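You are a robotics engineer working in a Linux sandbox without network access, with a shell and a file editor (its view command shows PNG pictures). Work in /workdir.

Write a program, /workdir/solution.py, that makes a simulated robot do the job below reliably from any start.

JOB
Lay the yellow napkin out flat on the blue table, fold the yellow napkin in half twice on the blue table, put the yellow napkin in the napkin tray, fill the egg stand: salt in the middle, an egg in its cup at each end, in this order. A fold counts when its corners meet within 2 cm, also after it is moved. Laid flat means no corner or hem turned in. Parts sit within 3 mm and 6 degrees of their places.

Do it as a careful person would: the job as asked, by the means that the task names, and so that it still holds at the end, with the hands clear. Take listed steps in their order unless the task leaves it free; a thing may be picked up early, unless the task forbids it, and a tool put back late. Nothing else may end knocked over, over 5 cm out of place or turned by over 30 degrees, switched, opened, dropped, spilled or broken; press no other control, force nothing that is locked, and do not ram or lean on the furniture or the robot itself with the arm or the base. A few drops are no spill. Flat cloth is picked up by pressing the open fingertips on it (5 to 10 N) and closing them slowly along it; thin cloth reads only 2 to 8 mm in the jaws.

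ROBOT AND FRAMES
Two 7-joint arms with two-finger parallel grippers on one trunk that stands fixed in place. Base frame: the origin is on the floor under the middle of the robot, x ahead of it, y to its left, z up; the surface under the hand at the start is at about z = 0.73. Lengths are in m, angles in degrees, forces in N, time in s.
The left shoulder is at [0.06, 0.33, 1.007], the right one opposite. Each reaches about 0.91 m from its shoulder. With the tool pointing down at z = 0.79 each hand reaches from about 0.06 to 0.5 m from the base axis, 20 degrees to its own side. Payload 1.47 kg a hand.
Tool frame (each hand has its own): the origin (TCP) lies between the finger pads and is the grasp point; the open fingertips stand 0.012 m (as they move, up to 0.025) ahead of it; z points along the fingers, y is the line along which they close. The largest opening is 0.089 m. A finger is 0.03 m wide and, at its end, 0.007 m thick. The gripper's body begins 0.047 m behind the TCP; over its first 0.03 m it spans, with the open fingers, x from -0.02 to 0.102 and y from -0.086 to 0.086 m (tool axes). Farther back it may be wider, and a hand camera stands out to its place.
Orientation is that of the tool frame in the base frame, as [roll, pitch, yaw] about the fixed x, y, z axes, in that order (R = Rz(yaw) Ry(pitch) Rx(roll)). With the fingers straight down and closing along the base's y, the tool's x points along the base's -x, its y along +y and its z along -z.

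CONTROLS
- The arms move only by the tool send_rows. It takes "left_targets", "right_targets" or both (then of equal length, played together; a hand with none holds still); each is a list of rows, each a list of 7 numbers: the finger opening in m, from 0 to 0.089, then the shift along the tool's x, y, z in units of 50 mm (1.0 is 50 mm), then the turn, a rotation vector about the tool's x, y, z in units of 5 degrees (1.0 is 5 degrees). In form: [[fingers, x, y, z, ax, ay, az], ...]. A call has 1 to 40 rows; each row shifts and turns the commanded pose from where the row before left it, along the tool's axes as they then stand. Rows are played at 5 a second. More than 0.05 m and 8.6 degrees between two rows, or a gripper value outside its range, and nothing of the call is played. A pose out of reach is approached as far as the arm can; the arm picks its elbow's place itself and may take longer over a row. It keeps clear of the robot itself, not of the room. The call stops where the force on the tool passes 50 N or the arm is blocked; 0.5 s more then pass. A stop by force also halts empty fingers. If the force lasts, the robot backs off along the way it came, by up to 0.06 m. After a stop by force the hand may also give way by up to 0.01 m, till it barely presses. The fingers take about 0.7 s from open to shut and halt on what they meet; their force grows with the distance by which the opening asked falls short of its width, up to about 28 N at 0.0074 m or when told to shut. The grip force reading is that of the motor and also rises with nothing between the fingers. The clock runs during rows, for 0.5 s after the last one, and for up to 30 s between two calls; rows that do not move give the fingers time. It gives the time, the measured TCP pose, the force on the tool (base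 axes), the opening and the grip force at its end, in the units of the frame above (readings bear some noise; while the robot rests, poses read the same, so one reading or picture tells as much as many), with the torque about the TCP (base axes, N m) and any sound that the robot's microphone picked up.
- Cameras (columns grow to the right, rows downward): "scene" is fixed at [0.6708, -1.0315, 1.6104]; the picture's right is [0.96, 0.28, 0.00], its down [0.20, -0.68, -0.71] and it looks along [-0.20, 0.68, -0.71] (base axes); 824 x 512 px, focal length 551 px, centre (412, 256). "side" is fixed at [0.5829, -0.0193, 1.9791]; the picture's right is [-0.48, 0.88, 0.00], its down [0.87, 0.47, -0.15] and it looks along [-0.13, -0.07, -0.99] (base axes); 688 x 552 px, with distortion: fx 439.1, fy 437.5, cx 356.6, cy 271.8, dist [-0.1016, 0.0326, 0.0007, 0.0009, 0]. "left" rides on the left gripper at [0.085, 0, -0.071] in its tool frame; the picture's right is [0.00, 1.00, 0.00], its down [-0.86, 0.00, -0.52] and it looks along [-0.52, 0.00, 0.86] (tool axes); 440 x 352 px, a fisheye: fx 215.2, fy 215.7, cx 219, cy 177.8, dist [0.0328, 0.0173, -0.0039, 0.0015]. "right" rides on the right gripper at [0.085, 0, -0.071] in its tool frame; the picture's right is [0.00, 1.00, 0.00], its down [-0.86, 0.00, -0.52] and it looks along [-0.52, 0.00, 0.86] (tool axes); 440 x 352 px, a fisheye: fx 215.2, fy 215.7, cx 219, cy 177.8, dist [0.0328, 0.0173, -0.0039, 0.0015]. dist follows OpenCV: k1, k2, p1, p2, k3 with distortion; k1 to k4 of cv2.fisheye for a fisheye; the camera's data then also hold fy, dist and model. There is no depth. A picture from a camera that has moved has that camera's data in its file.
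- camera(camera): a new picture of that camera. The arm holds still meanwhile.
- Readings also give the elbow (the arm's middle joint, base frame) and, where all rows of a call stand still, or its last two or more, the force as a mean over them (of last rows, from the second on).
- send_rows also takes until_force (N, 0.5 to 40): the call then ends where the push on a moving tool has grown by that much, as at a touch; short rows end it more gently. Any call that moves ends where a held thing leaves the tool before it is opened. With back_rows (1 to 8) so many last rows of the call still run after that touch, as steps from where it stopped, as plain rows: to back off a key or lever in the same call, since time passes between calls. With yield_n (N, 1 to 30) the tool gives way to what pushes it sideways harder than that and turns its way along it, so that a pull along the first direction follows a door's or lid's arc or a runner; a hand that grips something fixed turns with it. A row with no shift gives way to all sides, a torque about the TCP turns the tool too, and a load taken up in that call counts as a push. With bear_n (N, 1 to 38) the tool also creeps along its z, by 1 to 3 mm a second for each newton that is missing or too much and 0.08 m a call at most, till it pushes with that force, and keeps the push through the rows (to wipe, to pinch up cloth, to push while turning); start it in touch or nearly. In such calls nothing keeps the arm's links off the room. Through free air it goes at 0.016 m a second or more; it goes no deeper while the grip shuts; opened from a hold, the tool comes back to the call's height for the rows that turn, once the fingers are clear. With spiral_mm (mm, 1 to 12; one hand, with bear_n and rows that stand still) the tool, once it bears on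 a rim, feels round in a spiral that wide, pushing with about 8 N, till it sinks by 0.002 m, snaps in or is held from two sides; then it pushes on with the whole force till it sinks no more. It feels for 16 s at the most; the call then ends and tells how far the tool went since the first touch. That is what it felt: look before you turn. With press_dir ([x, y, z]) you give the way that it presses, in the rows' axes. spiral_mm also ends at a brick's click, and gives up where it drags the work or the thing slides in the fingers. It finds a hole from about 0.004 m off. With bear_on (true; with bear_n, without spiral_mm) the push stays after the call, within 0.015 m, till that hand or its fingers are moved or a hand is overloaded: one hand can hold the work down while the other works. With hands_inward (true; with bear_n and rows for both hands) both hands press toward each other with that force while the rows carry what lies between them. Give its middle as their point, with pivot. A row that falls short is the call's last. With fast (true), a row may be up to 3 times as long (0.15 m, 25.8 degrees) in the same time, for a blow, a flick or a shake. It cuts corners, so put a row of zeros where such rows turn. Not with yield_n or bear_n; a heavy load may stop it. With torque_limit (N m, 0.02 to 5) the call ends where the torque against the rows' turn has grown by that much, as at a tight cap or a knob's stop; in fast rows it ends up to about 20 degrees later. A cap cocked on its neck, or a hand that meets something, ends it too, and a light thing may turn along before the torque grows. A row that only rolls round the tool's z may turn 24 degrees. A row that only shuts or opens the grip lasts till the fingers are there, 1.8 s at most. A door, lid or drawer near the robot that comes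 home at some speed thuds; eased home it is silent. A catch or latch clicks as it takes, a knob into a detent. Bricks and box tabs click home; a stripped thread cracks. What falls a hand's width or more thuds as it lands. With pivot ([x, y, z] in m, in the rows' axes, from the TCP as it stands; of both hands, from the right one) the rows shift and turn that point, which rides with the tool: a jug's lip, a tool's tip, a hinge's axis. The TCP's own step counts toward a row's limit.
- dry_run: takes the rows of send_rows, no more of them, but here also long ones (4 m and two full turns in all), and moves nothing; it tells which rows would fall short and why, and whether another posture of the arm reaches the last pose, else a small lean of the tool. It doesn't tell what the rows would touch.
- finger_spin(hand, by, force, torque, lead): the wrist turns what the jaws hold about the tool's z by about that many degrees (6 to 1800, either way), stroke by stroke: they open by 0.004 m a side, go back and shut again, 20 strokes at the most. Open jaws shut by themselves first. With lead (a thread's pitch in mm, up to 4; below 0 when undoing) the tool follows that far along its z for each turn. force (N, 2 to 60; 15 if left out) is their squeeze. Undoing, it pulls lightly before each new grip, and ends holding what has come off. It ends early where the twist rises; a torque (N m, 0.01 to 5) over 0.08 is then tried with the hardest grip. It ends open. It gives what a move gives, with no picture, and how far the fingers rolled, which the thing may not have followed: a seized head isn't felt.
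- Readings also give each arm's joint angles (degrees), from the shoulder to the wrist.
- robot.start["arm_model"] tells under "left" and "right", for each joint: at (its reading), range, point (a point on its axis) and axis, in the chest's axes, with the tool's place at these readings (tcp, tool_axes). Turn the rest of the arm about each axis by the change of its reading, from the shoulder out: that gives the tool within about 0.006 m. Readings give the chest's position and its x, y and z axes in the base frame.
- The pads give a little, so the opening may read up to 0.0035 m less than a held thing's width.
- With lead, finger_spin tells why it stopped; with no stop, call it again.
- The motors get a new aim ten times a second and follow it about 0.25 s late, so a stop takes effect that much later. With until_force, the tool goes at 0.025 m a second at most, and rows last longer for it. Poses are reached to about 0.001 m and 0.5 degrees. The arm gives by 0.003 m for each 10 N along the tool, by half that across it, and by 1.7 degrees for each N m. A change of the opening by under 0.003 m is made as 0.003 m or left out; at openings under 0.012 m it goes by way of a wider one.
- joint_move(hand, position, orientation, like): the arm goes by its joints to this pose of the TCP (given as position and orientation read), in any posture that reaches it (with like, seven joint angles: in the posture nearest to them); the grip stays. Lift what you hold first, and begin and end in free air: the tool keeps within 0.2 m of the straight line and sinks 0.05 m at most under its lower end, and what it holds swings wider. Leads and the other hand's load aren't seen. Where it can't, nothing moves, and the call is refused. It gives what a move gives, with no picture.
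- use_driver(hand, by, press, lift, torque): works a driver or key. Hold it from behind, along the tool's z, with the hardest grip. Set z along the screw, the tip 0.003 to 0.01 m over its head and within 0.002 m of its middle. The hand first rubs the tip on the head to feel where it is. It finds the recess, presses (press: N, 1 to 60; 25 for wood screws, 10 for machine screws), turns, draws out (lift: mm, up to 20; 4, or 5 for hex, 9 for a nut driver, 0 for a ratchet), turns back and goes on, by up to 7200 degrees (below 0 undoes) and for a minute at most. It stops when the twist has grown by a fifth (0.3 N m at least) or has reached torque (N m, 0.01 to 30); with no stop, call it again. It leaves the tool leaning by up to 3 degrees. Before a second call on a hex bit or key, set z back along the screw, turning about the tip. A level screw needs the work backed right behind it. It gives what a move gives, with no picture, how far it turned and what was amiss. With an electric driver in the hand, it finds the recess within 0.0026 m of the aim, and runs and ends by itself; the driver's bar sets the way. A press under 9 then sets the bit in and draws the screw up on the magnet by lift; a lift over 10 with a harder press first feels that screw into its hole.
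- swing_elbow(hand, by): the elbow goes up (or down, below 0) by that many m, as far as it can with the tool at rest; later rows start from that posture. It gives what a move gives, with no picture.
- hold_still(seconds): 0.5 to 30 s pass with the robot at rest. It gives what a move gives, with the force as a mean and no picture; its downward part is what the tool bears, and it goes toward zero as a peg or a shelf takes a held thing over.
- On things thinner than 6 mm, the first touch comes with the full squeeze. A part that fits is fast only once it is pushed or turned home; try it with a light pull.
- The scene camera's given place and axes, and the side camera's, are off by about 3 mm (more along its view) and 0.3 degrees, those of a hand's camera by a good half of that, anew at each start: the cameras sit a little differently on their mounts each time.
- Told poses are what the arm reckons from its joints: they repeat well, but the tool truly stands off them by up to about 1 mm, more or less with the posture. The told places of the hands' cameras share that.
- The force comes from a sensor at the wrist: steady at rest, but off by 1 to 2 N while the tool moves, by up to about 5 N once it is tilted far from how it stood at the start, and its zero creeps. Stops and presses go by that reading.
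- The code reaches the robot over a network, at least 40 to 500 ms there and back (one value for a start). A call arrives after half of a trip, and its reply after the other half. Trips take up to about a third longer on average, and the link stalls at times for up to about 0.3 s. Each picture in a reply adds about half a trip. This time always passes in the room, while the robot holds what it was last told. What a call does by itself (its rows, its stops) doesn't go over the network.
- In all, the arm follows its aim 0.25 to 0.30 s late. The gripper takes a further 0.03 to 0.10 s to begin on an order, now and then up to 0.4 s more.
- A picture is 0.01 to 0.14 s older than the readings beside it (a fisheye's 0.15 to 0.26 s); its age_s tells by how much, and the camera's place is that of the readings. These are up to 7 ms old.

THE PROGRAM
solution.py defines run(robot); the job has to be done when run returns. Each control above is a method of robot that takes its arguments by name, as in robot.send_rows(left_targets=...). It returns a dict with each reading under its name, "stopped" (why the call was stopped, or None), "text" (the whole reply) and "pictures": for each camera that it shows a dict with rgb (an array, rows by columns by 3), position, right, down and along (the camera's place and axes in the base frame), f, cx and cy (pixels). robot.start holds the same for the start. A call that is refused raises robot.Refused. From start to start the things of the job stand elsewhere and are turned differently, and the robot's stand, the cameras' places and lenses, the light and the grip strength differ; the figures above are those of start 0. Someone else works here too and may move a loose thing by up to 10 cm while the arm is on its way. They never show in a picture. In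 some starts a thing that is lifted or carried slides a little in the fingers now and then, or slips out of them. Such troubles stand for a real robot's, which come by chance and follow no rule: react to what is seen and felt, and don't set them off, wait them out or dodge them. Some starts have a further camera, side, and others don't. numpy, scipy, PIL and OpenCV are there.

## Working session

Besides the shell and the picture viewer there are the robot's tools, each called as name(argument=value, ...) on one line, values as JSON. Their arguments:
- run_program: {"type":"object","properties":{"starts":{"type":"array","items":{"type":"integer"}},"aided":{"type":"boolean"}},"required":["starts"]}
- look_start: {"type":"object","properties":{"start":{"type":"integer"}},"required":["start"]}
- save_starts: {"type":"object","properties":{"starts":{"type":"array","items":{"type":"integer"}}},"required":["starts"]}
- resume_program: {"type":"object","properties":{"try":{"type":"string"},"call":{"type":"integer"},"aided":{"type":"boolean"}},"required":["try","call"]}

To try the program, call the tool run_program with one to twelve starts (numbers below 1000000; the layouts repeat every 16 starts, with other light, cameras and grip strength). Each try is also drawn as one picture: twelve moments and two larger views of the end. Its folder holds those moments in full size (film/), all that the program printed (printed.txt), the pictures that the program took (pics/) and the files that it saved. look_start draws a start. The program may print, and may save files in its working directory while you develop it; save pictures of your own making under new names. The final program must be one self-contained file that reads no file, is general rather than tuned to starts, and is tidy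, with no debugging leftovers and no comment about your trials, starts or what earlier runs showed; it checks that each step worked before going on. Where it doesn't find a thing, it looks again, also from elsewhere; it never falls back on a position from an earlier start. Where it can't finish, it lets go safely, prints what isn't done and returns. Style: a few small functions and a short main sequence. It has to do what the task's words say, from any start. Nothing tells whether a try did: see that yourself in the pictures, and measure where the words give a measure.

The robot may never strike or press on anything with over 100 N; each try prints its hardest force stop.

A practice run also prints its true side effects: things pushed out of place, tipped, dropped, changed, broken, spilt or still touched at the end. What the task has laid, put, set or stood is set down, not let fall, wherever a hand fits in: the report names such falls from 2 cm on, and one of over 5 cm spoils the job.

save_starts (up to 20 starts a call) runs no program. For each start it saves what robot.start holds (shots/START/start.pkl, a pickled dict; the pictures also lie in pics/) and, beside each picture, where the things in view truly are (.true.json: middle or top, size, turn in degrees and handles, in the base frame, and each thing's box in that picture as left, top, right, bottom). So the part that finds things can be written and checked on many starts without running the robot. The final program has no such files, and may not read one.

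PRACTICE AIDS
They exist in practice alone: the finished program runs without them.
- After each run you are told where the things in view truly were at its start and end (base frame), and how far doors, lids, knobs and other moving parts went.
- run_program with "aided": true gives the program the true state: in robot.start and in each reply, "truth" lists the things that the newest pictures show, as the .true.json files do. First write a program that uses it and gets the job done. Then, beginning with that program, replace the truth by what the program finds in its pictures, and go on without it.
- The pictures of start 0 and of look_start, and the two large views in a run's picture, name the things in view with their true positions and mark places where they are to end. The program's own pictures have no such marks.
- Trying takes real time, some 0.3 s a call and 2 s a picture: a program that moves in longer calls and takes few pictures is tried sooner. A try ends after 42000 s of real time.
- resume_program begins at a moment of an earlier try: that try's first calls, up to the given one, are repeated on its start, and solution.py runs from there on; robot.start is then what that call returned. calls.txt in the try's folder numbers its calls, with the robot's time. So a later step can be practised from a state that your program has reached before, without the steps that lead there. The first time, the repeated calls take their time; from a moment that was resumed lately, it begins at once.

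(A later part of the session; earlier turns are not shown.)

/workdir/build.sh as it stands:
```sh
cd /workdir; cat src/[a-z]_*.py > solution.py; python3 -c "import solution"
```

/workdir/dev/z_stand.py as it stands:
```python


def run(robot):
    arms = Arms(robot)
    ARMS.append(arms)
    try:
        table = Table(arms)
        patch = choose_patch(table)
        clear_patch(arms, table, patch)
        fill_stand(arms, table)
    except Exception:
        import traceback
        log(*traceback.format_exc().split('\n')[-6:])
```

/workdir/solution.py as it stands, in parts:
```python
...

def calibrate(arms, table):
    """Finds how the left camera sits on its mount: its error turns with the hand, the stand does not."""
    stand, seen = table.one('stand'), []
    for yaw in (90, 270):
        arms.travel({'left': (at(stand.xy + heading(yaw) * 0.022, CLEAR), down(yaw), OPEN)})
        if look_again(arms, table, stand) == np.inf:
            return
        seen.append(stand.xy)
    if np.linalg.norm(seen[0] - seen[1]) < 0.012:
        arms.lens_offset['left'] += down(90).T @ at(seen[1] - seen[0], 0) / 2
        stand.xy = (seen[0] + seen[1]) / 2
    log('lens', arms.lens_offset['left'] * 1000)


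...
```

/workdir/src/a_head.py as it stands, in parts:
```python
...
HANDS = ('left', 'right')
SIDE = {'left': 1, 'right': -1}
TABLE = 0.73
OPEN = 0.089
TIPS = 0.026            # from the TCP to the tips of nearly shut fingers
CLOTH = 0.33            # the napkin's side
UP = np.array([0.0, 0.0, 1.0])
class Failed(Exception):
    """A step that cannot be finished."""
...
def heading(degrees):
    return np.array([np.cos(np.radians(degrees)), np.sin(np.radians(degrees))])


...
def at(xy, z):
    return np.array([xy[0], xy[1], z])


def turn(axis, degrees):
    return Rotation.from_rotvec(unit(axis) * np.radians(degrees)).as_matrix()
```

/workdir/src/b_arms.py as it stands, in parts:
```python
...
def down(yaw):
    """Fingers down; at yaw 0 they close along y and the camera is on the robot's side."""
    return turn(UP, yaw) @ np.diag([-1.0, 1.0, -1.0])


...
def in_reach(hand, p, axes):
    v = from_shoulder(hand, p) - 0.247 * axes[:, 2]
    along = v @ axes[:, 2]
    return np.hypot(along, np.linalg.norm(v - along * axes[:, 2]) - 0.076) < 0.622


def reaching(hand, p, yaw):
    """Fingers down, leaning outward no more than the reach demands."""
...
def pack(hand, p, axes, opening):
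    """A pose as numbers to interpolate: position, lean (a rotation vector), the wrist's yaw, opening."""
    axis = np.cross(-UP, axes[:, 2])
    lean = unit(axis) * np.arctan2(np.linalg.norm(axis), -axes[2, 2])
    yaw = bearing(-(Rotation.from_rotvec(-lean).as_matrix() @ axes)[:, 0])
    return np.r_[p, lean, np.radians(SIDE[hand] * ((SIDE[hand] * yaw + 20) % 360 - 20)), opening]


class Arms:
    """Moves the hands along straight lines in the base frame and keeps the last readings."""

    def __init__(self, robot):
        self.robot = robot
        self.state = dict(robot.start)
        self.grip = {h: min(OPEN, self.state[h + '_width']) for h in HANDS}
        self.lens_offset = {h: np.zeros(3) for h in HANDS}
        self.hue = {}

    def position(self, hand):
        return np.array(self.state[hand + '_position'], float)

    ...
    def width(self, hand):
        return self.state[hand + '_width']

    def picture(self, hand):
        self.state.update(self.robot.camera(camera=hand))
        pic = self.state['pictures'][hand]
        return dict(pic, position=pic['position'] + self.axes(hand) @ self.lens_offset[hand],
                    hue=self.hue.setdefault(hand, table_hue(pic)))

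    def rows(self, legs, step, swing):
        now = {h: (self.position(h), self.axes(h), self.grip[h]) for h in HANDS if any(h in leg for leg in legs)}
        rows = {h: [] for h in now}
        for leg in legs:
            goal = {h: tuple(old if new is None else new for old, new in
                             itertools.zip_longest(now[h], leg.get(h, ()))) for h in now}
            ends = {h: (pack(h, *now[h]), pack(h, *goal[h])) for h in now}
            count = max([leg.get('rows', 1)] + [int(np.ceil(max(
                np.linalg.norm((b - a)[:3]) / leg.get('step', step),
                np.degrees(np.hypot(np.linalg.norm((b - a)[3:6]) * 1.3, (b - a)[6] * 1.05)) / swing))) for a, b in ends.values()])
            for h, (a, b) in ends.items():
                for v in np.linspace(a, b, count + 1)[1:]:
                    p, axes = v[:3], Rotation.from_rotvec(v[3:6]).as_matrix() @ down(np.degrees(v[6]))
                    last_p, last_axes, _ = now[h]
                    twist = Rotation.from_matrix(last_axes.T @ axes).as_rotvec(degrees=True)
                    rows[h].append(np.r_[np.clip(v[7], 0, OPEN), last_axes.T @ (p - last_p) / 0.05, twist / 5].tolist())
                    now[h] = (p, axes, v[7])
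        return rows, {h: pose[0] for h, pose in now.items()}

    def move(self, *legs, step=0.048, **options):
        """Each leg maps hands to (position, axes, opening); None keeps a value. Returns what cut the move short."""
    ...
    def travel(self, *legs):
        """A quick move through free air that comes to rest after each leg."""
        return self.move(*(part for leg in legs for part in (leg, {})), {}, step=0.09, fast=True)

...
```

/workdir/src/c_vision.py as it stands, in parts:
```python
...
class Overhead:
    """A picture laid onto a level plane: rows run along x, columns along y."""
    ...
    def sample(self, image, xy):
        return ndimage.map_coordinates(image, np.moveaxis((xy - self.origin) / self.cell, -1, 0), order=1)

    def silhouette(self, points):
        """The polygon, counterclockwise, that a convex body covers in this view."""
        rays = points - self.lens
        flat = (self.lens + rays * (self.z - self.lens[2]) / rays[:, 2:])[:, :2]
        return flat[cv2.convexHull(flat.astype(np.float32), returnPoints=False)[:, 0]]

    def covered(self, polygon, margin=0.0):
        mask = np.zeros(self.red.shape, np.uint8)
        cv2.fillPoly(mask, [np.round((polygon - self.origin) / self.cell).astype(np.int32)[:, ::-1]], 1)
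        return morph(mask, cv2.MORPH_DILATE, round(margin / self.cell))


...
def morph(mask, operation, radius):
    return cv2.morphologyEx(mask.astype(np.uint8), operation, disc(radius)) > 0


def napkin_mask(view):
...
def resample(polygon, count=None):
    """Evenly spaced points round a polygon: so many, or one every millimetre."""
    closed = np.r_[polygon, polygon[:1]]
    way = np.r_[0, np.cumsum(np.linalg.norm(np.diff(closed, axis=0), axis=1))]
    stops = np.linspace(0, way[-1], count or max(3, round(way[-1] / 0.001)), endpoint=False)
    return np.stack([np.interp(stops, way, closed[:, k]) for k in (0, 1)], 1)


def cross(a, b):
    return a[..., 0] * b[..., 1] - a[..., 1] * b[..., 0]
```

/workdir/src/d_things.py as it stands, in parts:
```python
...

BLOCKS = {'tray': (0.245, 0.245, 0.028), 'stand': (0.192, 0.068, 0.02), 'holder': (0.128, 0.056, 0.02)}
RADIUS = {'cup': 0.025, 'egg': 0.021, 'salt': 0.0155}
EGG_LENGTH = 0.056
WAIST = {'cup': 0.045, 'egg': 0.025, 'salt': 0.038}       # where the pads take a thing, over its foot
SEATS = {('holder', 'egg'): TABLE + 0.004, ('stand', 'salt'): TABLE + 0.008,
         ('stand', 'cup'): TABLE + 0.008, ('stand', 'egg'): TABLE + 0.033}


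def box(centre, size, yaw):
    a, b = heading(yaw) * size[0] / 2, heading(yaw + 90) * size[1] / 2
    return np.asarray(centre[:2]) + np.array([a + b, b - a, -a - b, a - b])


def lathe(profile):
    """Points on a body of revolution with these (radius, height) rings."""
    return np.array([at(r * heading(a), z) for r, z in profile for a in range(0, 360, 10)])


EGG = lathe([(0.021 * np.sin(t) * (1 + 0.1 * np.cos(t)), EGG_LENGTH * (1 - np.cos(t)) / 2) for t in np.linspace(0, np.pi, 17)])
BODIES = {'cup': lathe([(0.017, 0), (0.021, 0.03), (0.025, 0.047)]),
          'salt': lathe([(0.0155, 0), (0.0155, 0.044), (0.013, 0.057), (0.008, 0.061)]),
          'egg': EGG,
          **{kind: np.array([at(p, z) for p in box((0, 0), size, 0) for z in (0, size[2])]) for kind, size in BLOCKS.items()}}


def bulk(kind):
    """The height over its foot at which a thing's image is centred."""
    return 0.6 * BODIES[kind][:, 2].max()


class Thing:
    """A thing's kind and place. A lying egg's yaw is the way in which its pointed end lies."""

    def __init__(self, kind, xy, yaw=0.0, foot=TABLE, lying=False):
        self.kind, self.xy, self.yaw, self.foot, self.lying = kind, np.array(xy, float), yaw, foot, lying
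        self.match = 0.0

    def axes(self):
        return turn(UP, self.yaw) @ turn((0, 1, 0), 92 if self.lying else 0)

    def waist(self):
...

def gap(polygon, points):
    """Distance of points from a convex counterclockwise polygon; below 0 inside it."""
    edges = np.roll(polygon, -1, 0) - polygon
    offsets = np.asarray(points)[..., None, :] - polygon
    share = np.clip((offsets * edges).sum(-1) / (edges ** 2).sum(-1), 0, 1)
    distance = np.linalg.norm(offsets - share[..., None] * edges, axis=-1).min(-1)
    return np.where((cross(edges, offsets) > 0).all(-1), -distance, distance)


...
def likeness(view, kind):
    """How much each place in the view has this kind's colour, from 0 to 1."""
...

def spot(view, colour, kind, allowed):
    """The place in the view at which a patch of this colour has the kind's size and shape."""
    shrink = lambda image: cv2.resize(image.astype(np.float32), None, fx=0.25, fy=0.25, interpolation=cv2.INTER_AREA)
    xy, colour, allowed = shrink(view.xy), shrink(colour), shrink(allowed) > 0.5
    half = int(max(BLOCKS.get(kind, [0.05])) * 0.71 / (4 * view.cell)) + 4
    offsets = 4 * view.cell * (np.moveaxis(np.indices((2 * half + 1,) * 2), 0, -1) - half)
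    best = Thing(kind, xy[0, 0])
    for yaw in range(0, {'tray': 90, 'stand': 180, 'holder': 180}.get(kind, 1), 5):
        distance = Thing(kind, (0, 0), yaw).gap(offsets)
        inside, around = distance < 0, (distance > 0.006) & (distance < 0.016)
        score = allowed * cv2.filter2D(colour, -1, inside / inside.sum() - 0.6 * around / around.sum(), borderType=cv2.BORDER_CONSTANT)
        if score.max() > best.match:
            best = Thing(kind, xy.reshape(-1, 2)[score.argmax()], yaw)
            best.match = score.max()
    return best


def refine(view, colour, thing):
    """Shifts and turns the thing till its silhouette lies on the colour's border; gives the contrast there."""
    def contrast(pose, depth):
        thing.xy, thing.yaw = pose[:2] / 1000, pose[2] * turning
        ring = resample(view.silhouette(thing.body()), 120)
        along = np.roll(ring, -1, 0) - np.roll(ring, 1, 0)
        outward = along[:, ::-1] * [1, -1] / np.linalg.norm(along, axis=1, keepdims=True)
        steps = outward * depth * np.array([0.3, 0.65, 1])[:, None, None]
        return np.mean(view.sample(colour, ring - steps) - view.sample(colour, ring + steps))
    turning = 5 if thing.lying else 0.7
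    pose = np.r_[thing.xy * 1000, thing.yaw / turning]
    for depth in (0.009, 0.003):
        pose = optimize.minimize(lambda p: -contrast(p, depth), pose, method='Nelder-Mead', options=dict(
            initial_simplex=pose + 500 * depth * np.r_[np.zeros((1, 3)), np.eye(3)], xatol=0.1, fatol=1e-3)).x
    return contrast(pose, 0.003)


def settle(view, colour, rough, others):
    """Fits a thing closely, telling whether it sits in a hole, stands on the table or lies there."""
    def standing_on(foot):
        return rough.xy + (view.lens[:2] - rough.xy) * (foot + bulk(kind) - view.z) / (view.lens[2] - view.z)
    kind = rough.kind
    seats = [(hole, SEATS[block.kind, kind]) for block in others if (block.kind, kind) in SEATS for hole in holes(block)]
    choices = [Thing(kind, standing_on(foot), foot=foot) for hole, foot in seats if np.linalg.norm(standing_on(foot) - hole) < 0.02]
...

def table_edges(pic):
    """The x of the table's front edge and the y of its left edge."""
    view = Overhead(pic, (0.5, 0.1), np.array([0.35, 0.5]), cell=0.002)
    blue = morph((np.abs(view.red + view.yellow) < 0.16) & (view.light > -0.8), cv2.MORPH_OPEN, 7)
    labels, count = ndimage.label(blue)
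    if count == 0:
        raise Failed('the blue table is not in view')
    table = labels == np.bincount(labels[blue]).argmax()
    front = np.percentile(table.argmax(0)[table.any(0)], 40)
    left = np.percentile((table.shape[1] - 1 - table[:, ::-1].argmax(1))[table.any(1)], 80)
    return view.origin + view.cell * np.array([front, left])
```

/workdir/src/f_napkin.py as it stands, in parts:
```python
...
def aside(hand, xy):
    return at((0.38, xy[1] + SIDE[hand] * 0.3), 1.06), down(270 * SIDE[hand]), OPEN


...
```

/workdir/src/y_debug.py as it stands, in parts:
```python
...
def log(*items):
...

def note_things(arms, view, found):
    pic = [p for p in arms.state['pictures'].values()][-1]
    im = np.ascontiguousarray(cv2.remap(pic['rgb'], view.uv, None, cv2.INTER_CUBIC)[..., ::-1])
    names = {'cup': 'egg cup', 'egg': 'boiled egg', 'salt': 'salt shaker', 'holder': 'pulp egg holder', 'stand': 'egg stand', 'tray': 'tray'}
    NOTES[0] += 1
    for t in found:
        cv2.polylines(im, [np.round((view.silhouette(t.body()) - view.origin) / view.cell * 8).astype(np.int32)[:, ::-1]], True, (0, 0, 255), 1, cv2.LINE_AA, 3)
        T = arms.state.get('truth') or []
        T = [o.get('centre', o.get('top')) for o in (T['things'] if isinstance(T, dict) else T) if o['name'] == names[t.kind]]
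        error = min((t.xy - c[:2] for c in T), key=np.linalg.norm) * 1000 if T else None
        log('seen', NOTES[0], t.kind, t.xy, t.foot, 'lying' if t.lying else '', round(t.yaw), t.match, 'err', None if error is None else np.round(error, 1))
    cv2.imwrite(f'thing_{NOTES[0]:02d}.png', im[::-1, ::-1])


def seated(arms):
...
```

View /workdir/v/m.jpg

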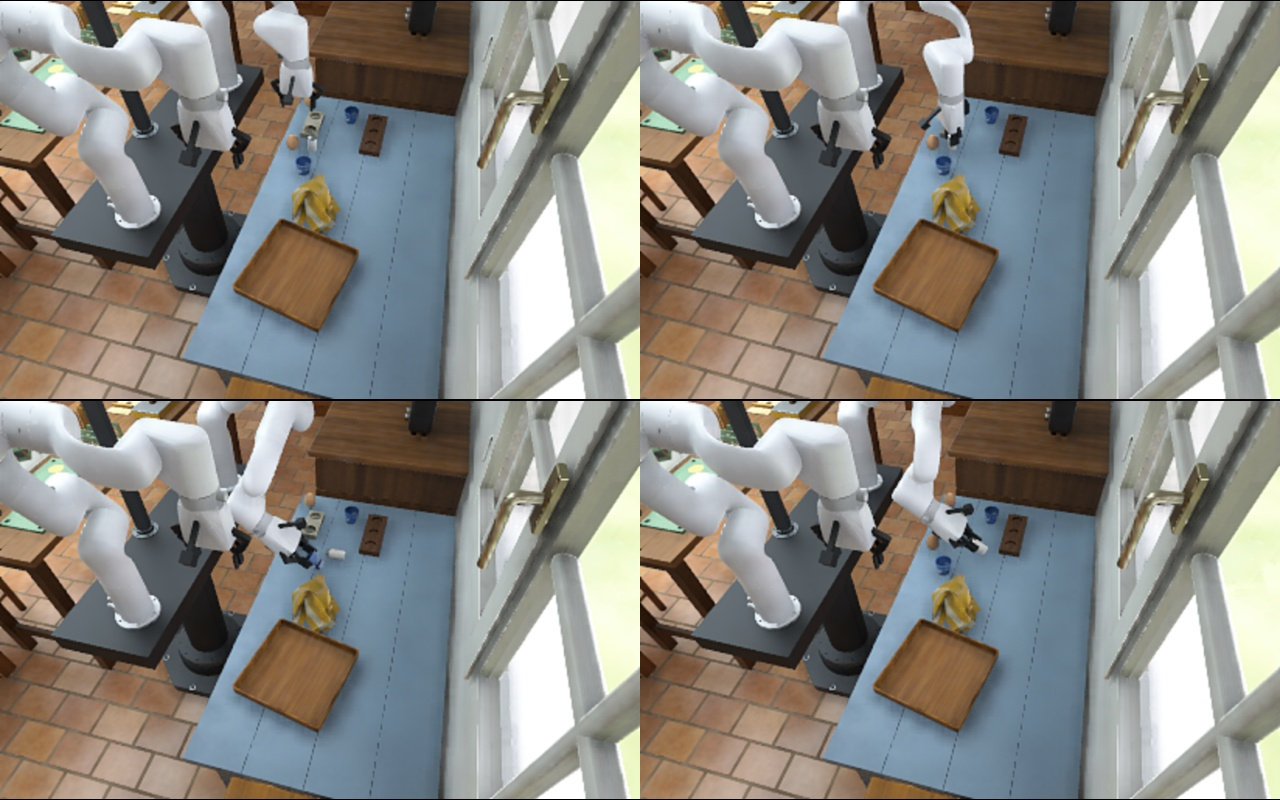

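```bash
cd /workdir; python3 - <<'EOF'
import re
s=open('src/b_arms.py').read()
s=s.replace("""    return np.hypot(along, np.linalg.norm(v - along * axes[:, 2]) - 0.076) < 0.622""",
"""    return np.hypot(along, np.linalg.norm(np.cross(v, axes[:, 2]), axis=-1) - 0.076) < 0.622""")
s=s.replace('''

class Arms:''','''

def unpack(v):
    return v[:3], Rotation.from_rotvec(v[3:6]).as_matrix() @ down(np.degrees(v[6])), v[7]


def hand_points(p, axes, opening):
    """Points on the fingers, body and camera of a hand in this pose."""
    fingers = [(x, side * (opening / 2 + out), z) for x in (-0.015, 0, 0.015) for side in (-1, 1)
               for out, z in ((0.008, TIPS - 0.002), (0.015, 0), (0.03, -0.025), (0.042, -0.047))]
    body = [(x, y, -0.085) for x in (-0.035, 0, 0.035) for y in np.linspace(-0.06, 0.06, 5)]
    camera = [(x, y, z) for x, z in ((0.07, -0.06), (0.102, -0.047), (0.11, -0.085)) for y in (-0.025, 0, 0.025)]
    return p + np.array(fingers + body + camera) @ axes.T


class Arms:''')
s=s.replace("""                for v in np.linspace(a, b, count + 1)[1:]:
                    p, axes = v[:3], Rotation.from_rotvec(v[3:6]).as_matrix() @ down(np.degrees(v[6]))
""","""                for p, axes, opening in map(unpack, np.linspace(a, b, count + 1)[1:]):
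""")
s=s.replace("np.clip(v[7], 0, OPEN)","np.clip(opening, 0, OPEN)").replace("now[h] = (p, axes, v[7])","now[h] = (p, axes, opening)")
open('src/b_arms.py','w').write(s)

s=open('src/d_things.py').read()
head=s[:s.index("BLOCKS = ")]
s=head+'''BLOCKS = {'tray': (0.245, 0.245, 0.028), 'stand': (0.192, 0.068, 0.02), 'holder': (0.128, 0.056, 0.02)}
PROFILES = {                                              # (radius, height) from the foot up
    'cup': [(0.018, 0), (0.018, 0.008), (0.009, 0.014), (0.009, 0.019), (0.019, 0.026), (0.0235, 0.035), (0.025, 0.047)],
    'salt': [(0.014, 0), (0.0155, 0.002), (0.0155, 0.048), (0.011, 0.052), (0.011, 0.061)],
    'egg': [(0.021 * np.sin(t) * (1 + 0.1 * np.cos(t)), 0.028 * (1 - np.cos(t))) for t in np.linspace(0, np.pi, 21)]}
RADIUS = {'cup': 0.025, 'egg': 0.021, 'salt': 0.0155}
WIDEST = {'cup': 0.047, 'egg': 0.028, 'salt': 0.049}      # height of the outline that is seen from above
WAIST = {'cup': 0.045, 'egg': 0.025, 'salt': 0.038}       # where the pads take a thing
LYING_TILT = {'cup': 80, 'egg': 92, 'salt': 90}
SEATS = {('holder', 'egg'): TABLE + 0.004, ('stand', 'salt'): TABLE + 0.0105,
         ('stand', 'cup'): TABLE + 0.0105, ('stand', 'egg'): TABLE + 0.035}
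CIRCLE = np.array([heading(a) for a in range(0, 360, 4)])


def box(centre, size, yaw):
    a, b = heading(yaw) * size[0] / 2, heading(yaw + 90) * size[1] / 2
    return np.asarray(centre[:2]) + np.array([a + b, b - a, -a - b, a - b])


BODIES = {**{kind: np.array([at(r * way, z) for r, z in rings for way in CIRCLE[::3]]) for kind, rings in PROFILES.items()},
          **{kind: np.array([at(p, z) for p in box((0, 0), size, 0) for z in (0, size[2])]) for kind, size in BLOCKS.items()}}


def height(kind):
    return BODIES[kind][:, 2].max()


class Thing:
    """A thing's kind and the place of its waist. A lying thing's yaw is the way in which its top lies."""

    def __init__(self, kind, xy, yaw=0.0, foot=TABLE, lying=False):
        self.kind, self.xy, self.yaw, self.foot, self.lying = kind, np.array(xy, float), yaw, foot, lying

    def axes(self):
        return turn(UP, self.yaw) @ turn((0, 1, 0), LYING_TILT[self.kind] if self.lying else 0)

    def waist(self):
        return at(self.xy, self.foot + (RADIUS[self.kind] if self.lying else WAIST.get(self.kind, 0)))

    def body(self):
        return (BODIES[self.kind] - UP * WAIST.get(self.kind, 0)) @ self.axes().T + self.waist()

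    def top(self):
        return self.foot + (2 * RADIUS[self.kind] if self.lying else height(self.kind))

    def gap(self, points):
        """Distance of points on the table from this thing."""
        if self.kind in BLOCKS:
            return gap(box(self.xy, BLOCKS[self.kind], self.yaw), points)
        if self.lying:
            middle = self.xy + heading(self.yaw) * (height(self.kind) / 2 - WAIST[self.kind])
            return gap(box(middle, (height(self.kind), 2 * RADIUS[self.kind]), self.yaw), points)
        return np.linalg.norm(points - self.xy, axis=-1) - RADIUS[self.kind]


'''+s[s.index("def gap(polygon"):]
a,b=s.index("def spot("),s.index("def table_edges")
s=s[:a]+'''def spot(view, colour, kind, allowed):
    """How well a patch of this colour has the kind's size and shape at best, and the thing at that place in the view."""
    shrink = lambda image: cv2.resize(image.astype(np.float32), None, fx=0.25, fy=0.25, interpolation=cv2.INTER_AREA)
    xy, colour, allowed = shrink(view.xy), shrink(colour), shrink(allowed) > 0.5
    half = int(max(BLOCKS.get(kind, [0.05])) * 0.71 / (4 * view.cell)) + 4
    offsets = 4 * view.cell * (np.moveaxis(np.indices((2 * half + 1,) * 2), 0, -1) - half)
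    choices = []
    for yaw in range(0, {'tray': 90, 'stand': 180, 'holder': 180}.get(kind, 1), 5):
        distance = Thing(kind, (0, 0), yaw).gap(offsets)
        inside, around = distance < 0, (distance > 0.006) & (distance < 0.016)
        score = allowed * cv2.filter2D(colour, -1, inside / inside.sum() - 0.6 * around / around.sum(), borderType=cv2.BORDER_CONSTANT)
        choices.append((score.max(), Thing(kind, xy.reshape(-1, 2)[score.argmax()], yaw)))
    return best(choices)


def climb(merit, start, steps):
    """The highest merit near these values, and the values that give it."""
    count = len(start)
    result = optimize.minimize(lambda v: -merit(start + v * steps), np.zeros(count), method='Nelder-Mead', options=dict(
        initial_simplex=np.r_[np.zeros((1, count)), np.eye(count)] - 0.25, xatol=0.03, fatol=1e-3))
    return -result.fun, start + result.x * steps


def normals(ring):
    along = np.roll(ring, -1, 0) - np.roll(ring, 1, 0)
    return along[:, ::-1] * [1, -1] / np.linalg.norm(along, axis=1, keepdims=True)


def refine(view, colour, thing):
    """The thing shifted and turned till its silhouette lies on the colour's border, with the contrast there."""
    def placed(pose):
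        return Thing(thing.kind, pose[:2], pose[2], thing.foot, thing.lying)

    def contrast(pose):
        ring = resample(view.silhouette(placed(pose).body()), 120)
        steps = normals(ring) * depth * np.array([0.3, 0.65, 1])[:, None, None]
        return np.mean(view.sample(colour, ring - steps) - view.sample(colour, ring + steps))
    pose = np.r_[thing.xy, thing.yaw]
    for depth in (0.009, 0.003):
        merit, pose = climb(contrast, pose, depth * np.array([0.5, 0.5, 400]))
    return merit, placed(pose)


def settle(view, colour, rough, others):
    """Turns a place in the view into one on the table, or in a hole of the holder or the stand."""
    def standing_on(foot):
        shift = (view.lens[:2] - rough.xy) * (foot + 0.6 * height(rough.kind) - view.z) / (view.lens[2] - view.z)
        return Thing(rough.kind, rough.xy + shift, rough.yaw, foot)
    seats = [(hole, SEATS[block.kind, rough.kind]) for block in others if (block.kind, rough.kind) in SEATS for hole in holes(block)]
    foot = next((foot for hole, foot in seats if np.linalg.norm(standing_on(foot).xy - hole) < 0.018), TABLE)
    return refine(view, colour, standing_on(foot))[1]


def holes(block):
    return [block.xy + offset * heading(block.yaw % 180) for offset in {'holder': (-0.037, 0.037), 'stand': (0, -0.064, 0.064)}[block.kind]]


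def find(view, kinds, allowed, known=()):
    """Finds these kinds one after the other, each in what the earlier ones leave unexplained."""
    found = list(known)
    napkin = morph(napkin_mask(view), cv2.MORPH_DILATE, 3)
    for kind in kinds:
        colour = likeness(view, kind) * ~napkin
        rest = colour.copy()
        for other in found:
            if (other.kind, kind) not in SEATS and not ({kind, other.kind} == {'egg', 'cup'} and other.foot > TABLE):
                rest[view.covered(view.silhouette(other.body()), 0.003)] = 0
        match, thing = spot(view, rest, kind, allowed)
        if match > (0.2 if kind == 'stand' else 0.3):
            found.append(settle(view, rest if kind == 'salt' else colour, thing, found))
    return found[len(known):]


def colour_planes(view):
    return np.stack([2 * view.red, 2 * view.yellow, view.light])


def fit_outline(view, ring, pose):
    """Lays a closed outline onto the view's edges; gives how much of it lies on them, and its x, y and yaw."""
    ring, outward = ring @ [1, 1j], normals(ring) @ [1, 1j]
    grid = np.mgrid[-1:1:13j, -1:1:13j, -1:1:7j].reshape(3, -1).T
    for blur, reach, swing in ((0.002, 0.014, 45), (0.001, 0.004, 12), (0.0007, 0.0015, 4)):
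        size = blur / view.cell
        slopes = sum(way * size * ndimage.gaussian_filter(colour_planes(view), (0, size, size), order) for way, order in ((1, (0, 1, 0)), (1j, (0, 0, 1))))
        slopes *= ~morph(view.light < -3.5, cv2.MORPH_DILATE, round(3 * size) + 3)
        poses = pose + grid * (reach, reach, swing)
        spin = np.exp(1j * np.radians(poses[:, 2:]))
        cells = np.round(((poses[:, :2] - view.origin) @ [[1], [1j]] + spin * ring) / view.cell)
        across = (slopes[:, cells.real.astype(int), cells.imag.astype(int)] / (spin * outward)).real
        merit = np.tanh(np.linalg.norm(across, axis=0) / 0.14).mean(1)
        pose = poses[merit.argmax()]
    return merit.max(), pose


def fit_circle(pic, xy, z, radius):
    """How clearly a level circle shows near this place, and its centre."""
    view = Overhead(pic, xy, 0.06, z, 0.0005)
    merit, pose = fit_outline(view, radius * CIRCLE, np.r_[xy, 0])
    rings = (radius + np.arange(-0.004, 0.003, 0.0005))[:, None, None] * CIRCLE
    sharpness = lambda centre: sum((np.diff(view.sample(plane, centre + rings).mean(1)) ** 2).sum() for plane in colour_planes(view))
    return merit, climb(sharpness, pose[:2], 0.0015)[1]


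def fit_from_above(pic, rough, floor):
    """The thing fitted closely, standing where it was seen or lying on this floor, with the merit of the fit."""
    kind, lowered = rough.kind, height(rough.kind) / 2 - WAIST[rough.kind]
    merit, centre = fit_circle(pic, rough.xy, rough.foot + WIDEST[kind], RADIUS[kind])
    choices = [(merit + 0.06, Thing(kind, centre, foot=rough.foot))]
    view = Overhead(pic, rough.xy, 0.06, floor + RADIUS[kind] + 0.002, 0.0005)
    side = np.array(PROFILES[kind])[:, ::-1] - (height(kind) / 2, 0)
    for yaw in range(0, 360, 90) if merit < 0.8 else ():
        merit, pose = fit_outline(view, resample(np.r_[side * (1, -1), side[::-1]], 90), np.r_[rough.xy, yaw])
        choices.append((merit, Thing(kind, pose[:2] - lowered * heading(pose[2]), pose[2], floor, lying=True)))
    return best(choices)


'''+s[b:]
s=s.replace("for yaw in range(0, 360, 90) if merit < 0.8 else ():","for yaw in range(0, 360, 90):")
open('src/d_things.py','w').write(s)

s=open('src/a_head.py').read()
s=s.replace('''def turn(axis''','''def best(choices):
    """The (merit, choice) pair with the most merit."""
    return max(choices, key=lambda pair: pair[0])


def turn(axis''')
open('src/a_head.py','w').write(s)
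EOF
cat > src/e_place.py <<'EOF'


# ---------------------------------------------------------------- the table and what stands on it

SMALL = ['stand', 'holder', 'egg', 'egg', 'cup', 'cup', 'salt']
CLEAR = 0.865                                             # TCP height that passes over everything


def eye(xy, height, yaw):
    """The pose from which a hand's camera sees a place clear of its own fingers."""
    return at(xy + heading(yaw) * (0.085 - 0.27 * height), TABLE + height - 0.071), down(yaw), OPEN


class Table:
    """The table's front and left edges, and the rigid things on it."""

    def __init__(self, arms):
        arms.travel({h: ((0.33, 0.27 * SIDE[h], 1.08), down(0), OPEN) for h in HANDS})
        self.front, self.left = table_edges(arms.picture('left'))
        self.things = []
        self.survey(arms, {'left': SMALL, 'right': ['tray']})

    def spot(self, from_front, from_left):
        return np.array([self.front + from_front, self.left - from_left])

    def all(self, kind):
        return [t for t in self.things if t.kind == kind]

    def one(self, kind):
        return self.all(kind)[0]

    def on_top(self, xy):
        return (xy[..., 0] > self.front - 0.005) & (xy[..., 0] < self.front + 0.55) & (np.abs(self.left - 0.51 - xy[..., 1]) < 0.5)

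    def survey(self, arms, wanted):
        """Finds the kinds wanted of each hand's camera, from further places if need be."""
        middles = {'left': self.spot(0.18, 0.23), 'right': self.spot(0.23, 0.76)}
        for shift, yaw in (((0, 0), 0), ((0.02, 0), 90), ((-0.04, 0.08), 45), ((0.04, 0.14), 135)):
            arms.travel({h: eye(middles[h] + np.multiply(shift, (1, -SIDE[h])), 0.4, yaw * SIDE[h]) for h in wanted})
            for hand, kinds in wanted.items():
                view = Overhead(arms.picture(hand), middles[hand], 0.34)
                self.things = [t for t in self.things if t.kind not in kinds]
                self.things += find(view, kinds, self.on_top(view.xy), self.things)
            wanted = {h: kinds for h, kinds in wanted.items() if any(len(self.all(k)) < kinds.count(k) for k in kinds)}
            if not wanted:
                return
        raise Failed('not everything was found on the table')

    def room(self, xy, skip=None):
        """Free table around these places."""
        return np.min([t.gap(xy) for t in self.things if t is not skip], 0)

    def leeway(self, points, skip=()):
        """How near these points in space come to the things, or to the cabinet at the table's left end."""
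        gaps = [np.maximum(t.gap(points[:, :2]), points[:, 2] - t.top()) for t in self.things if t not in skip]
        return np.min([*gaps, np.maximum(self.left - points[:, 1], points[:, 2] - 0.9)])

    def floor(self, xy, margin, skip=()):
        """The height of what lies under these places, or within the margin of them."""
        return np.max([np.where(t.gap(xy) < margin, t.top(), TABLE) for t in self.things if t not in skip], 0)


class Patch:
    """A square of table for the napkin, with its own axes: away from the robot, and to the left."""

    def __init__(self, centre, yaw):
        self.centre, self.yaw = np.asarray(centre), yaw
        self.away, self.left = heading(yaw), heading(yaw + 90)
        self.corners = box(centre, (CLOTH, CLOTH), yaw)

    def point(self, away, left):
        return self.centre + away * self.away + left * self.left


def choose_patch(table):
    """The best place for the open napkin between the things that have to stay."""
    centres = table.spot(0, 0) + np.mgrid[0.175:0.28:0.01, -0.58:-0.36:0.005].reshape(2, -1).T
    fixed = np.concatenate([resample(box(t.xy, BLOCKS[t.kind], t.yaw), 40) for t in table.things if t.kind in BLOCKS])
    loose = np.array([t.xy for t in table.things if t.kind not in BLOCKS])
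    choices = []
    for yaw in range(-16, 17, 4):
        outside = lambda points: np.abs((points - centres[:, None]) @ np.c_[heading(yaw), heading(yaw + 90)]).max(-1) - CLOTH / 2
        depth = box((0, 0), (CLOTH, CLOTH), yaw)[:, 0].max()
        room, edge = outside(fixed).min(1), centres[:, 0] - depth - table.front
        merit = (np.minimum(room, 0.02) + 0.2 * np.minimum(room, 0.05) + np.minimum(edge, 0.02) - 0.0002 * abs(yaw)
                 - 0.002 * (outside(loose) < 0.06).sum(1) - 0.15 * np.maximum(0, centres[:, 0] + depth - 0.68))
        choices.append((merit.max(), Patch(centres[merit.argmax()], yaw)))
    return best(choices)[1]


# ---------------------------------------------------------------- moving cups, eggs and salt

DEPTH = {'cup': 0.009, 'egg': 0.018, 'salt': 0.017}       # of a thing's waist ahead of the TCP
SQUEEZE = {'cup': 0.006, 'egg': 0.004, 'salt': 0.006}
RIMS = {'salt': (TABLE + 0.02, 0.0165), 'cup': (TABLE + 0.02, 0.019), 'egg': (TABLE + 0.0575, 0.025)}     # of what takes each
PROBES = np.array([(0, 0, 0), (1.6, 0, 0), (-1.6, 0, 0), (0, 1.4, 0), (0, -1.4, 0), (3.2, 0, 0), (-3.2, 0, 0)]) / 1000


def rise(arms):
    return {'left': (at(arms.position('left'), max(CLEAR, arms.position('left')[2])),)}


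def look_down(arms, xy, yaw=180):
    """A picture from the left camera, right above this place."""
    p = at(xy + 0.085 * heading(yaw), CLEAR)
    arms.travel(rise(arms), {'left': (p, reaching('left', p, yaw), 0.02)}, {})
    return arms.picture('left')


def find_rim(arms, table, kind, index, yaw=180):
    """The middle of the hole or cup in the stand that is to take this kind; looks for the stand anew if it is not there."""
    for attempt in range(3):
        stand = table.one('stand')
        hole = holes(stand)[index]
        merit, centre = fit_circle(look_down(arms, hole, yaw), hole, *RIMS[kind])
        log('rim', kind, index, merit, (centre - hole) * 1000)
        if merit > 0.68:
            stand.xy += centre - hole
            return centre
        table.survey(arms, {'left': SMALL})
    raise Failed(f'the place for the {kind} in the egg stand is not to be seen')


def calibrate(arms, table):
    """Finds how the left camera sits on its mount: its error turns with the hand, the stand does not."""
    first, second = (find_rim(arms, table, 'salt', 0, yaw) for yaw in (90, 270))
    if np.linalg.norm(second - first) < 0.014:
        arms.lens_offset['left'] += down(90).T @ at(second - first, 0) / 2
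    log('lens', arms.lens_offset['left'] * 1000)


def locate(arms, table, thing):
    """Fits a thing closely from right above it, following it if it has moved; False if it is not seen."""
    others = [t for t in table.things if t is not thing]
    for attempt in range(4):
        aim, pic = thing.xy, look_down(arms, thing.xy)
        view = Overhead(pic, aim, 0.2, thing.waist()[2])
        rough = find(view, [thing.kind], table.on_top(view.xy) & (np.linalg.norm(view.xy - aim, axis=-1) < 0.15), others)
        if not rough:
            return False
        merit, found = fit_from_above(pic, rough[0], table.floor(rough[0].xy, 0, [t for t in table.things if t.kind in RADIUS]))
        note_things(arms, view, [found], merit)
        vars(thing).update(vars(found))
        if np.linalg.norm(thing.xy - aim) < 0.009:
            return merit > 0.55
    return False


def still_there(arms, thing):
    view = Overhead(arms.picture('left'), thing.xy, 0.09, thing.waist()[2])
    contrast, seen = refine(view, likeness(view, thing.kind), thing)
    log('still', contrast, (seen.xy - thing.xy) * 1000)
    return contrast > 0.15 and np.linalg.norm(seen.xy - thing.xy) < 0.008


def grasp_pose(thing, yaw, lean=0):
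    """The left hand's pose for a thing, leaning over its top by so much if it lies."""
    axes = reaching('left', thing.waist() + UP * 0.02, yaw) @ turn((0, 1, 0), -lean)
    return thing.waist() + axes @ (0.006 * (lean > 0 and thing.kind == 'egg'), 0, -DEPTH[thing.kind]), axes


def grasp_yaw(table, thing, skip=None):
    """The yaw at which the left hand has the most room at a thing."""
    beneath = [t for t in table.things if t is skip or t.gap(thing.xy) < 0]

    def merit(yaw):
        p, axes = grasp_pose(thing, yaw)
        return min(0.02, table.leeway(hand_points(p, axes, 2 * RADIUS[thing.kind] + 0.022), beneath)) - 0.05 * abs(axes[2, 1]) - 2e-5 * abs(yaw - 135)
    return max([yaw for yaw in thing.yaw % 180 + np.array([0, 180]) if yaw < 325] if thing.lying else range(30, 271, 15), key=merit)


class Hold:
    """A thing in the left hand, and the hand's pose in that thing's own axes."""

    def __init__(self, arms, thing):
        hand = arms.axes('left')
        offset = hand.T @ (arms.position('left') - thing.waist()) * (1, 0, 1)
        self.arms, self.thing, self.axes = arms, thing, thing.axes().T @ hand
        self.offset, self.body = self.axes @ offset, (thing.body() - thing.waist()) @ hand - offset

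    def pose(self, goal):
        return goal.waist() + goal.axes() @ self.offset, goal.axes() @ self.axes

    def firm(self):
        return self.arms.state['left_grasp_force'] > 2.5 and abs(self.arms.width('left') - 2 * RADIUS[self.thing.kind]) < 0.005


def release(arms, thing):
    arms.move({'left': (None, None, 2 * RADIUS[thing.kind] + 0.015)}, {'rows': 1},
              {'left': (arms.position('left') + UP * 0.03,), 'step': 0.015}, rise(arms))


def pick(arms, table, thing, lean=0):
    """Looks closely and takes a thing; None if that fails."""
    size = 2 * RADIUS[thing.kind]
    for attempt in range(3):
        if not locate(arms, table, thing):
            return None
        yaw = (thing.yaw + 180) % 360 if lean and thing.lying else grasp_yaw(table, thing)
        p, axes = grasp_pose(thing, yaw, lean * thing.lying)
        arms.move({'left': (at(p, CLEAR), axes)}, {'left': (at(p, max(0.82, thing.top() + 0.035)), None, size + 0.022)}, {'rows': 2})
        if still_there(arms, thing):
            break
    else:
        return None
    arms.move({'left': (p, axes)}, {'rows': 1}, step=0.005, until_force=6)
    if arms.position('left')[2] < p[2] + (0.02 if thing.lying else 0.005):
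        arms.move({'left': (None, None, size - SQUEEZE[thing.kind])})
        thing.yaw = thing.yaw if thing.lying else yaw
        hold = Hold(arms, thing)
        log('picked', thing.kind, arms.width('left'), arms.state['left_grasp_force'], arms.position('left') - p)
        if hold.firm():
            return hold
    release(arms, thing)


def carry(arms, table, hold, goal):
    """Takes what is held to just above the goal, no higher than the things on the way demand."""
    start, end = (pack('left', *pose, arms.grip['left']) for pose in ((arms.position('left'), arms.axes('left')), hold.pose(goal)))
    poses = [unpack(v) for v in np.linspace(start, end, 6 + int(np.linalg.norm((end - start)[:3]) / 0.02))]
    bodies = [np.r_[p + hold.body @ axes.T, hand_points(p, axes, opening)] for p, axes, opening in poses]
    lifts = [(table.floor(body[:, :2], 0.012, [hold.thing]) + 0.008 - body[:, 2]).max() for body in bodies]
    lifts = ndimage.maximum_filter1d(np.maximum(lifts, 0.008), 3)
    arms.move(*({'left': (p + UP * lift, axes)} for (p, axes, _), lift in zip(poses, lifts)), step=0.025)


def lower(arms, hold, goal, shift):
    """Lowers what is held till it touches; gives how high above the goal that was."""
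    p, axes = hold.pose(goal)
    p = p + axes @ shift
    arms.move({'left': (at(p, arms.position('left')[2] + 0.003 * shift.any()), axes)}, {'rows': 1})
    arms.move({'left': (p - UP * 0.012,)}, step=0.0025, until_force=3)
    log('lower', goal.kind, shift * 1000, (arms.position('left') - p) * 1000, arms.width('left'))
    return arms.position('left')[2] - p[2]


def put(arms, table, hold, goal):
    """Sets down what is held. If it does not go into its hole, after some feeling about, it is set aside instead."""
    snug = goal.foot > TABLE and goal.kind != 'egg'
    slack, high = 0.005 if snug else 0.018, np.inf
    carry(arms, table, hold, goal)
    for shift in PROBES if snug else PROBES[:1]:
        if hold.firm() and high > slack:
            high = lower(arms, hold, goal, shift)
    held = hold.firm()
    if held and goal.foot > TABLE and not -0.006 < high < slack:
        put(arms, table, hold, spare_place(table, hold.thing))
        return False
    if held:
        vars(hold.thing).update(vars(goal))
    release(arms, goal)
    return held


def free_spot(table, merit):
    """The place on the table that the left hand reaches with the most merit."""
    grid = np.mgrid[table.front + 0.04:0.68:0.01, table.left - 0.55:table.left - 0.06:0.01].reshape(2, -1).T
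    return grid[np.argmax(merit(grid) + in_reach('left', np.c_[grid, np.full(len(grid), 0.78)], down(0)))]


def spare_place(table, thing, patch=None):
    """Somewhere to leave a thing as it is: a standing egg in its holder, the rest on free table outside the patch."""
    if thing.kind == 'egg' and not thing.lying:
        hole = max(holes(table.one('holder')), key=lambda xy: min(t.gap(xy) for t in table.all('egg') if t is not thing))
        place = Thing('egg', hole, foot=SEATS['holder', 'egg'])
    else:
        def merit(xy):
            room = np.minimum(table.room(xy, thing), gap(patch.corners, xy) - 0.03 if patch else 1)
            return np.minimum(room, 0.06) - 0.01 * np.linalg.norm(xy - thing.xy, axis=1)
        place = Thing(thing.kind, free_spot(table, merit), thing.yaw, lying=thing.lying)
    if not place.lying:
        place.yaw = grasp_yaw(table, place, thing)
    return place


def clear_patch(arms, table, patch):
    """Sets aside what stands in the napkin's way."""
    for attempt in range(10):
        thing = next((t for t in table.things if t.kind in RADIUS and t.foot == TABLE and gap(patch.corners, t.xy) < 0.06), None)
        if thing is None:
            return
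        hold = pick(arms, table, thing)
        if hold:
            put(arms, table, hold, spare_place(table, thing, patch))
        table.survey(arms, {'left': SMALL})
    raise Failed('the table is not clear for the napkin')


def bench(table, thing):
    """A place with room for the hand to lean both ways over a thing that lies with its top away from the robot."""
    def merit(xy):
        room = np.min([table.room(xy + (x, y), thing) for x in np.linspace(-0.1, 0.1, 5) for y in (-0.04, 0, 0.04)], 0)
        reached = in_reach('left', np.c_[xy + (0.01, 0), np.full(len(xy), 0.77)], down(180) @ turn((0, 1, 0), -30))
        return np.minimum(room, 0.04) - 0.02 * np.linalg.norm(xy - thing.xy, axis=1) + reached * (xy[:, 1] < table.left - 0.11)
    return free_spot(table, merit)


def take_upright(arms, table, thing):
    """Takes a thing so that it can be set upright. One that lies is laid on free table and taken with a leaning hand."""
    hold = pick(arms, table, thing)
    if hold and thing.lying:
        hold = put(arms, table, hold, Thing(thing.kind, bench(table, thing), lying=True)) and pick(arms, table, thing, lean=30)
        if hold and thing.kind != 'egg':
            hold = put(arms, table, hold, Thing(thing.kind, thing.xy)) and pick(arms, table, thing)
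    return hold


def seat(arms, table, kind, index):
    """Brings a thing of this kind to its place in the stand and looks at whether it sits there."""
    rim, stand = find_rim(arms, table, kind, index), table.one('stand')
    choose = max if index == 2 else min
    thing = choose(table.all(kind), key=lambda t: np.linalg.norm(t.xy - holes(stand)[1]))
    hold = take_upright(arms, table, thing)
    if not hold or not put(arms, table, hold, Thing(kind, rim, stand.yaw % 180 - 90 * thing.lying, SEATS['stand', kind])):
        return False
    merit, centre = fit_circle(look_down(arms, rim), rim, thing.foot + WIDEST[kind], RADIUS[kind])
    log('sits', kind, merit, (centre - rim) * 1000)
    return merit > 0.55 and np.linalg.norm(centre - rim) < 0.003


def fill_stand(arms, table):
    arms.travel({'right': aside('right', (0, table.left - 0.4))})
    table.survey(arms, {'left': SMALL})
    for kind, index in (('salt', 0), ('cup', 1), ('cup', 2), ('egg', 1), ('egg', 2)):
        for attempt in range(5):
            done = seat(arms, table, kind, index)
            log('SEAT', kind, index, done, seated(arms))
            if done:
                break
            table.survey(arms, {'left': [kind] * SMALL.count(kind)})
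        else:
            raise Failed(f'the {kind} is not in its place in the egg stand')
EOF
python3 - <<'EOF'
s=open('/workdir/src/y_debug.py').read()
s=s.replace("def note_things(arms, view, found):","def note_things(arms, view, found, merit):").replace("round(t.yaw), t.match,","round(t.yaw), merit,")
open('/workdir/src/y_debug.py','w').write(s)
s=open('/workdir/dev/z_stand.py').read()
s=s.replace("        patch = ","        calibrate(arms, table)\n        patch = ")
open('/workdir/src/z_main.py','w').write(s)
EOF
sh build.sh
```

```text
(no output)
```

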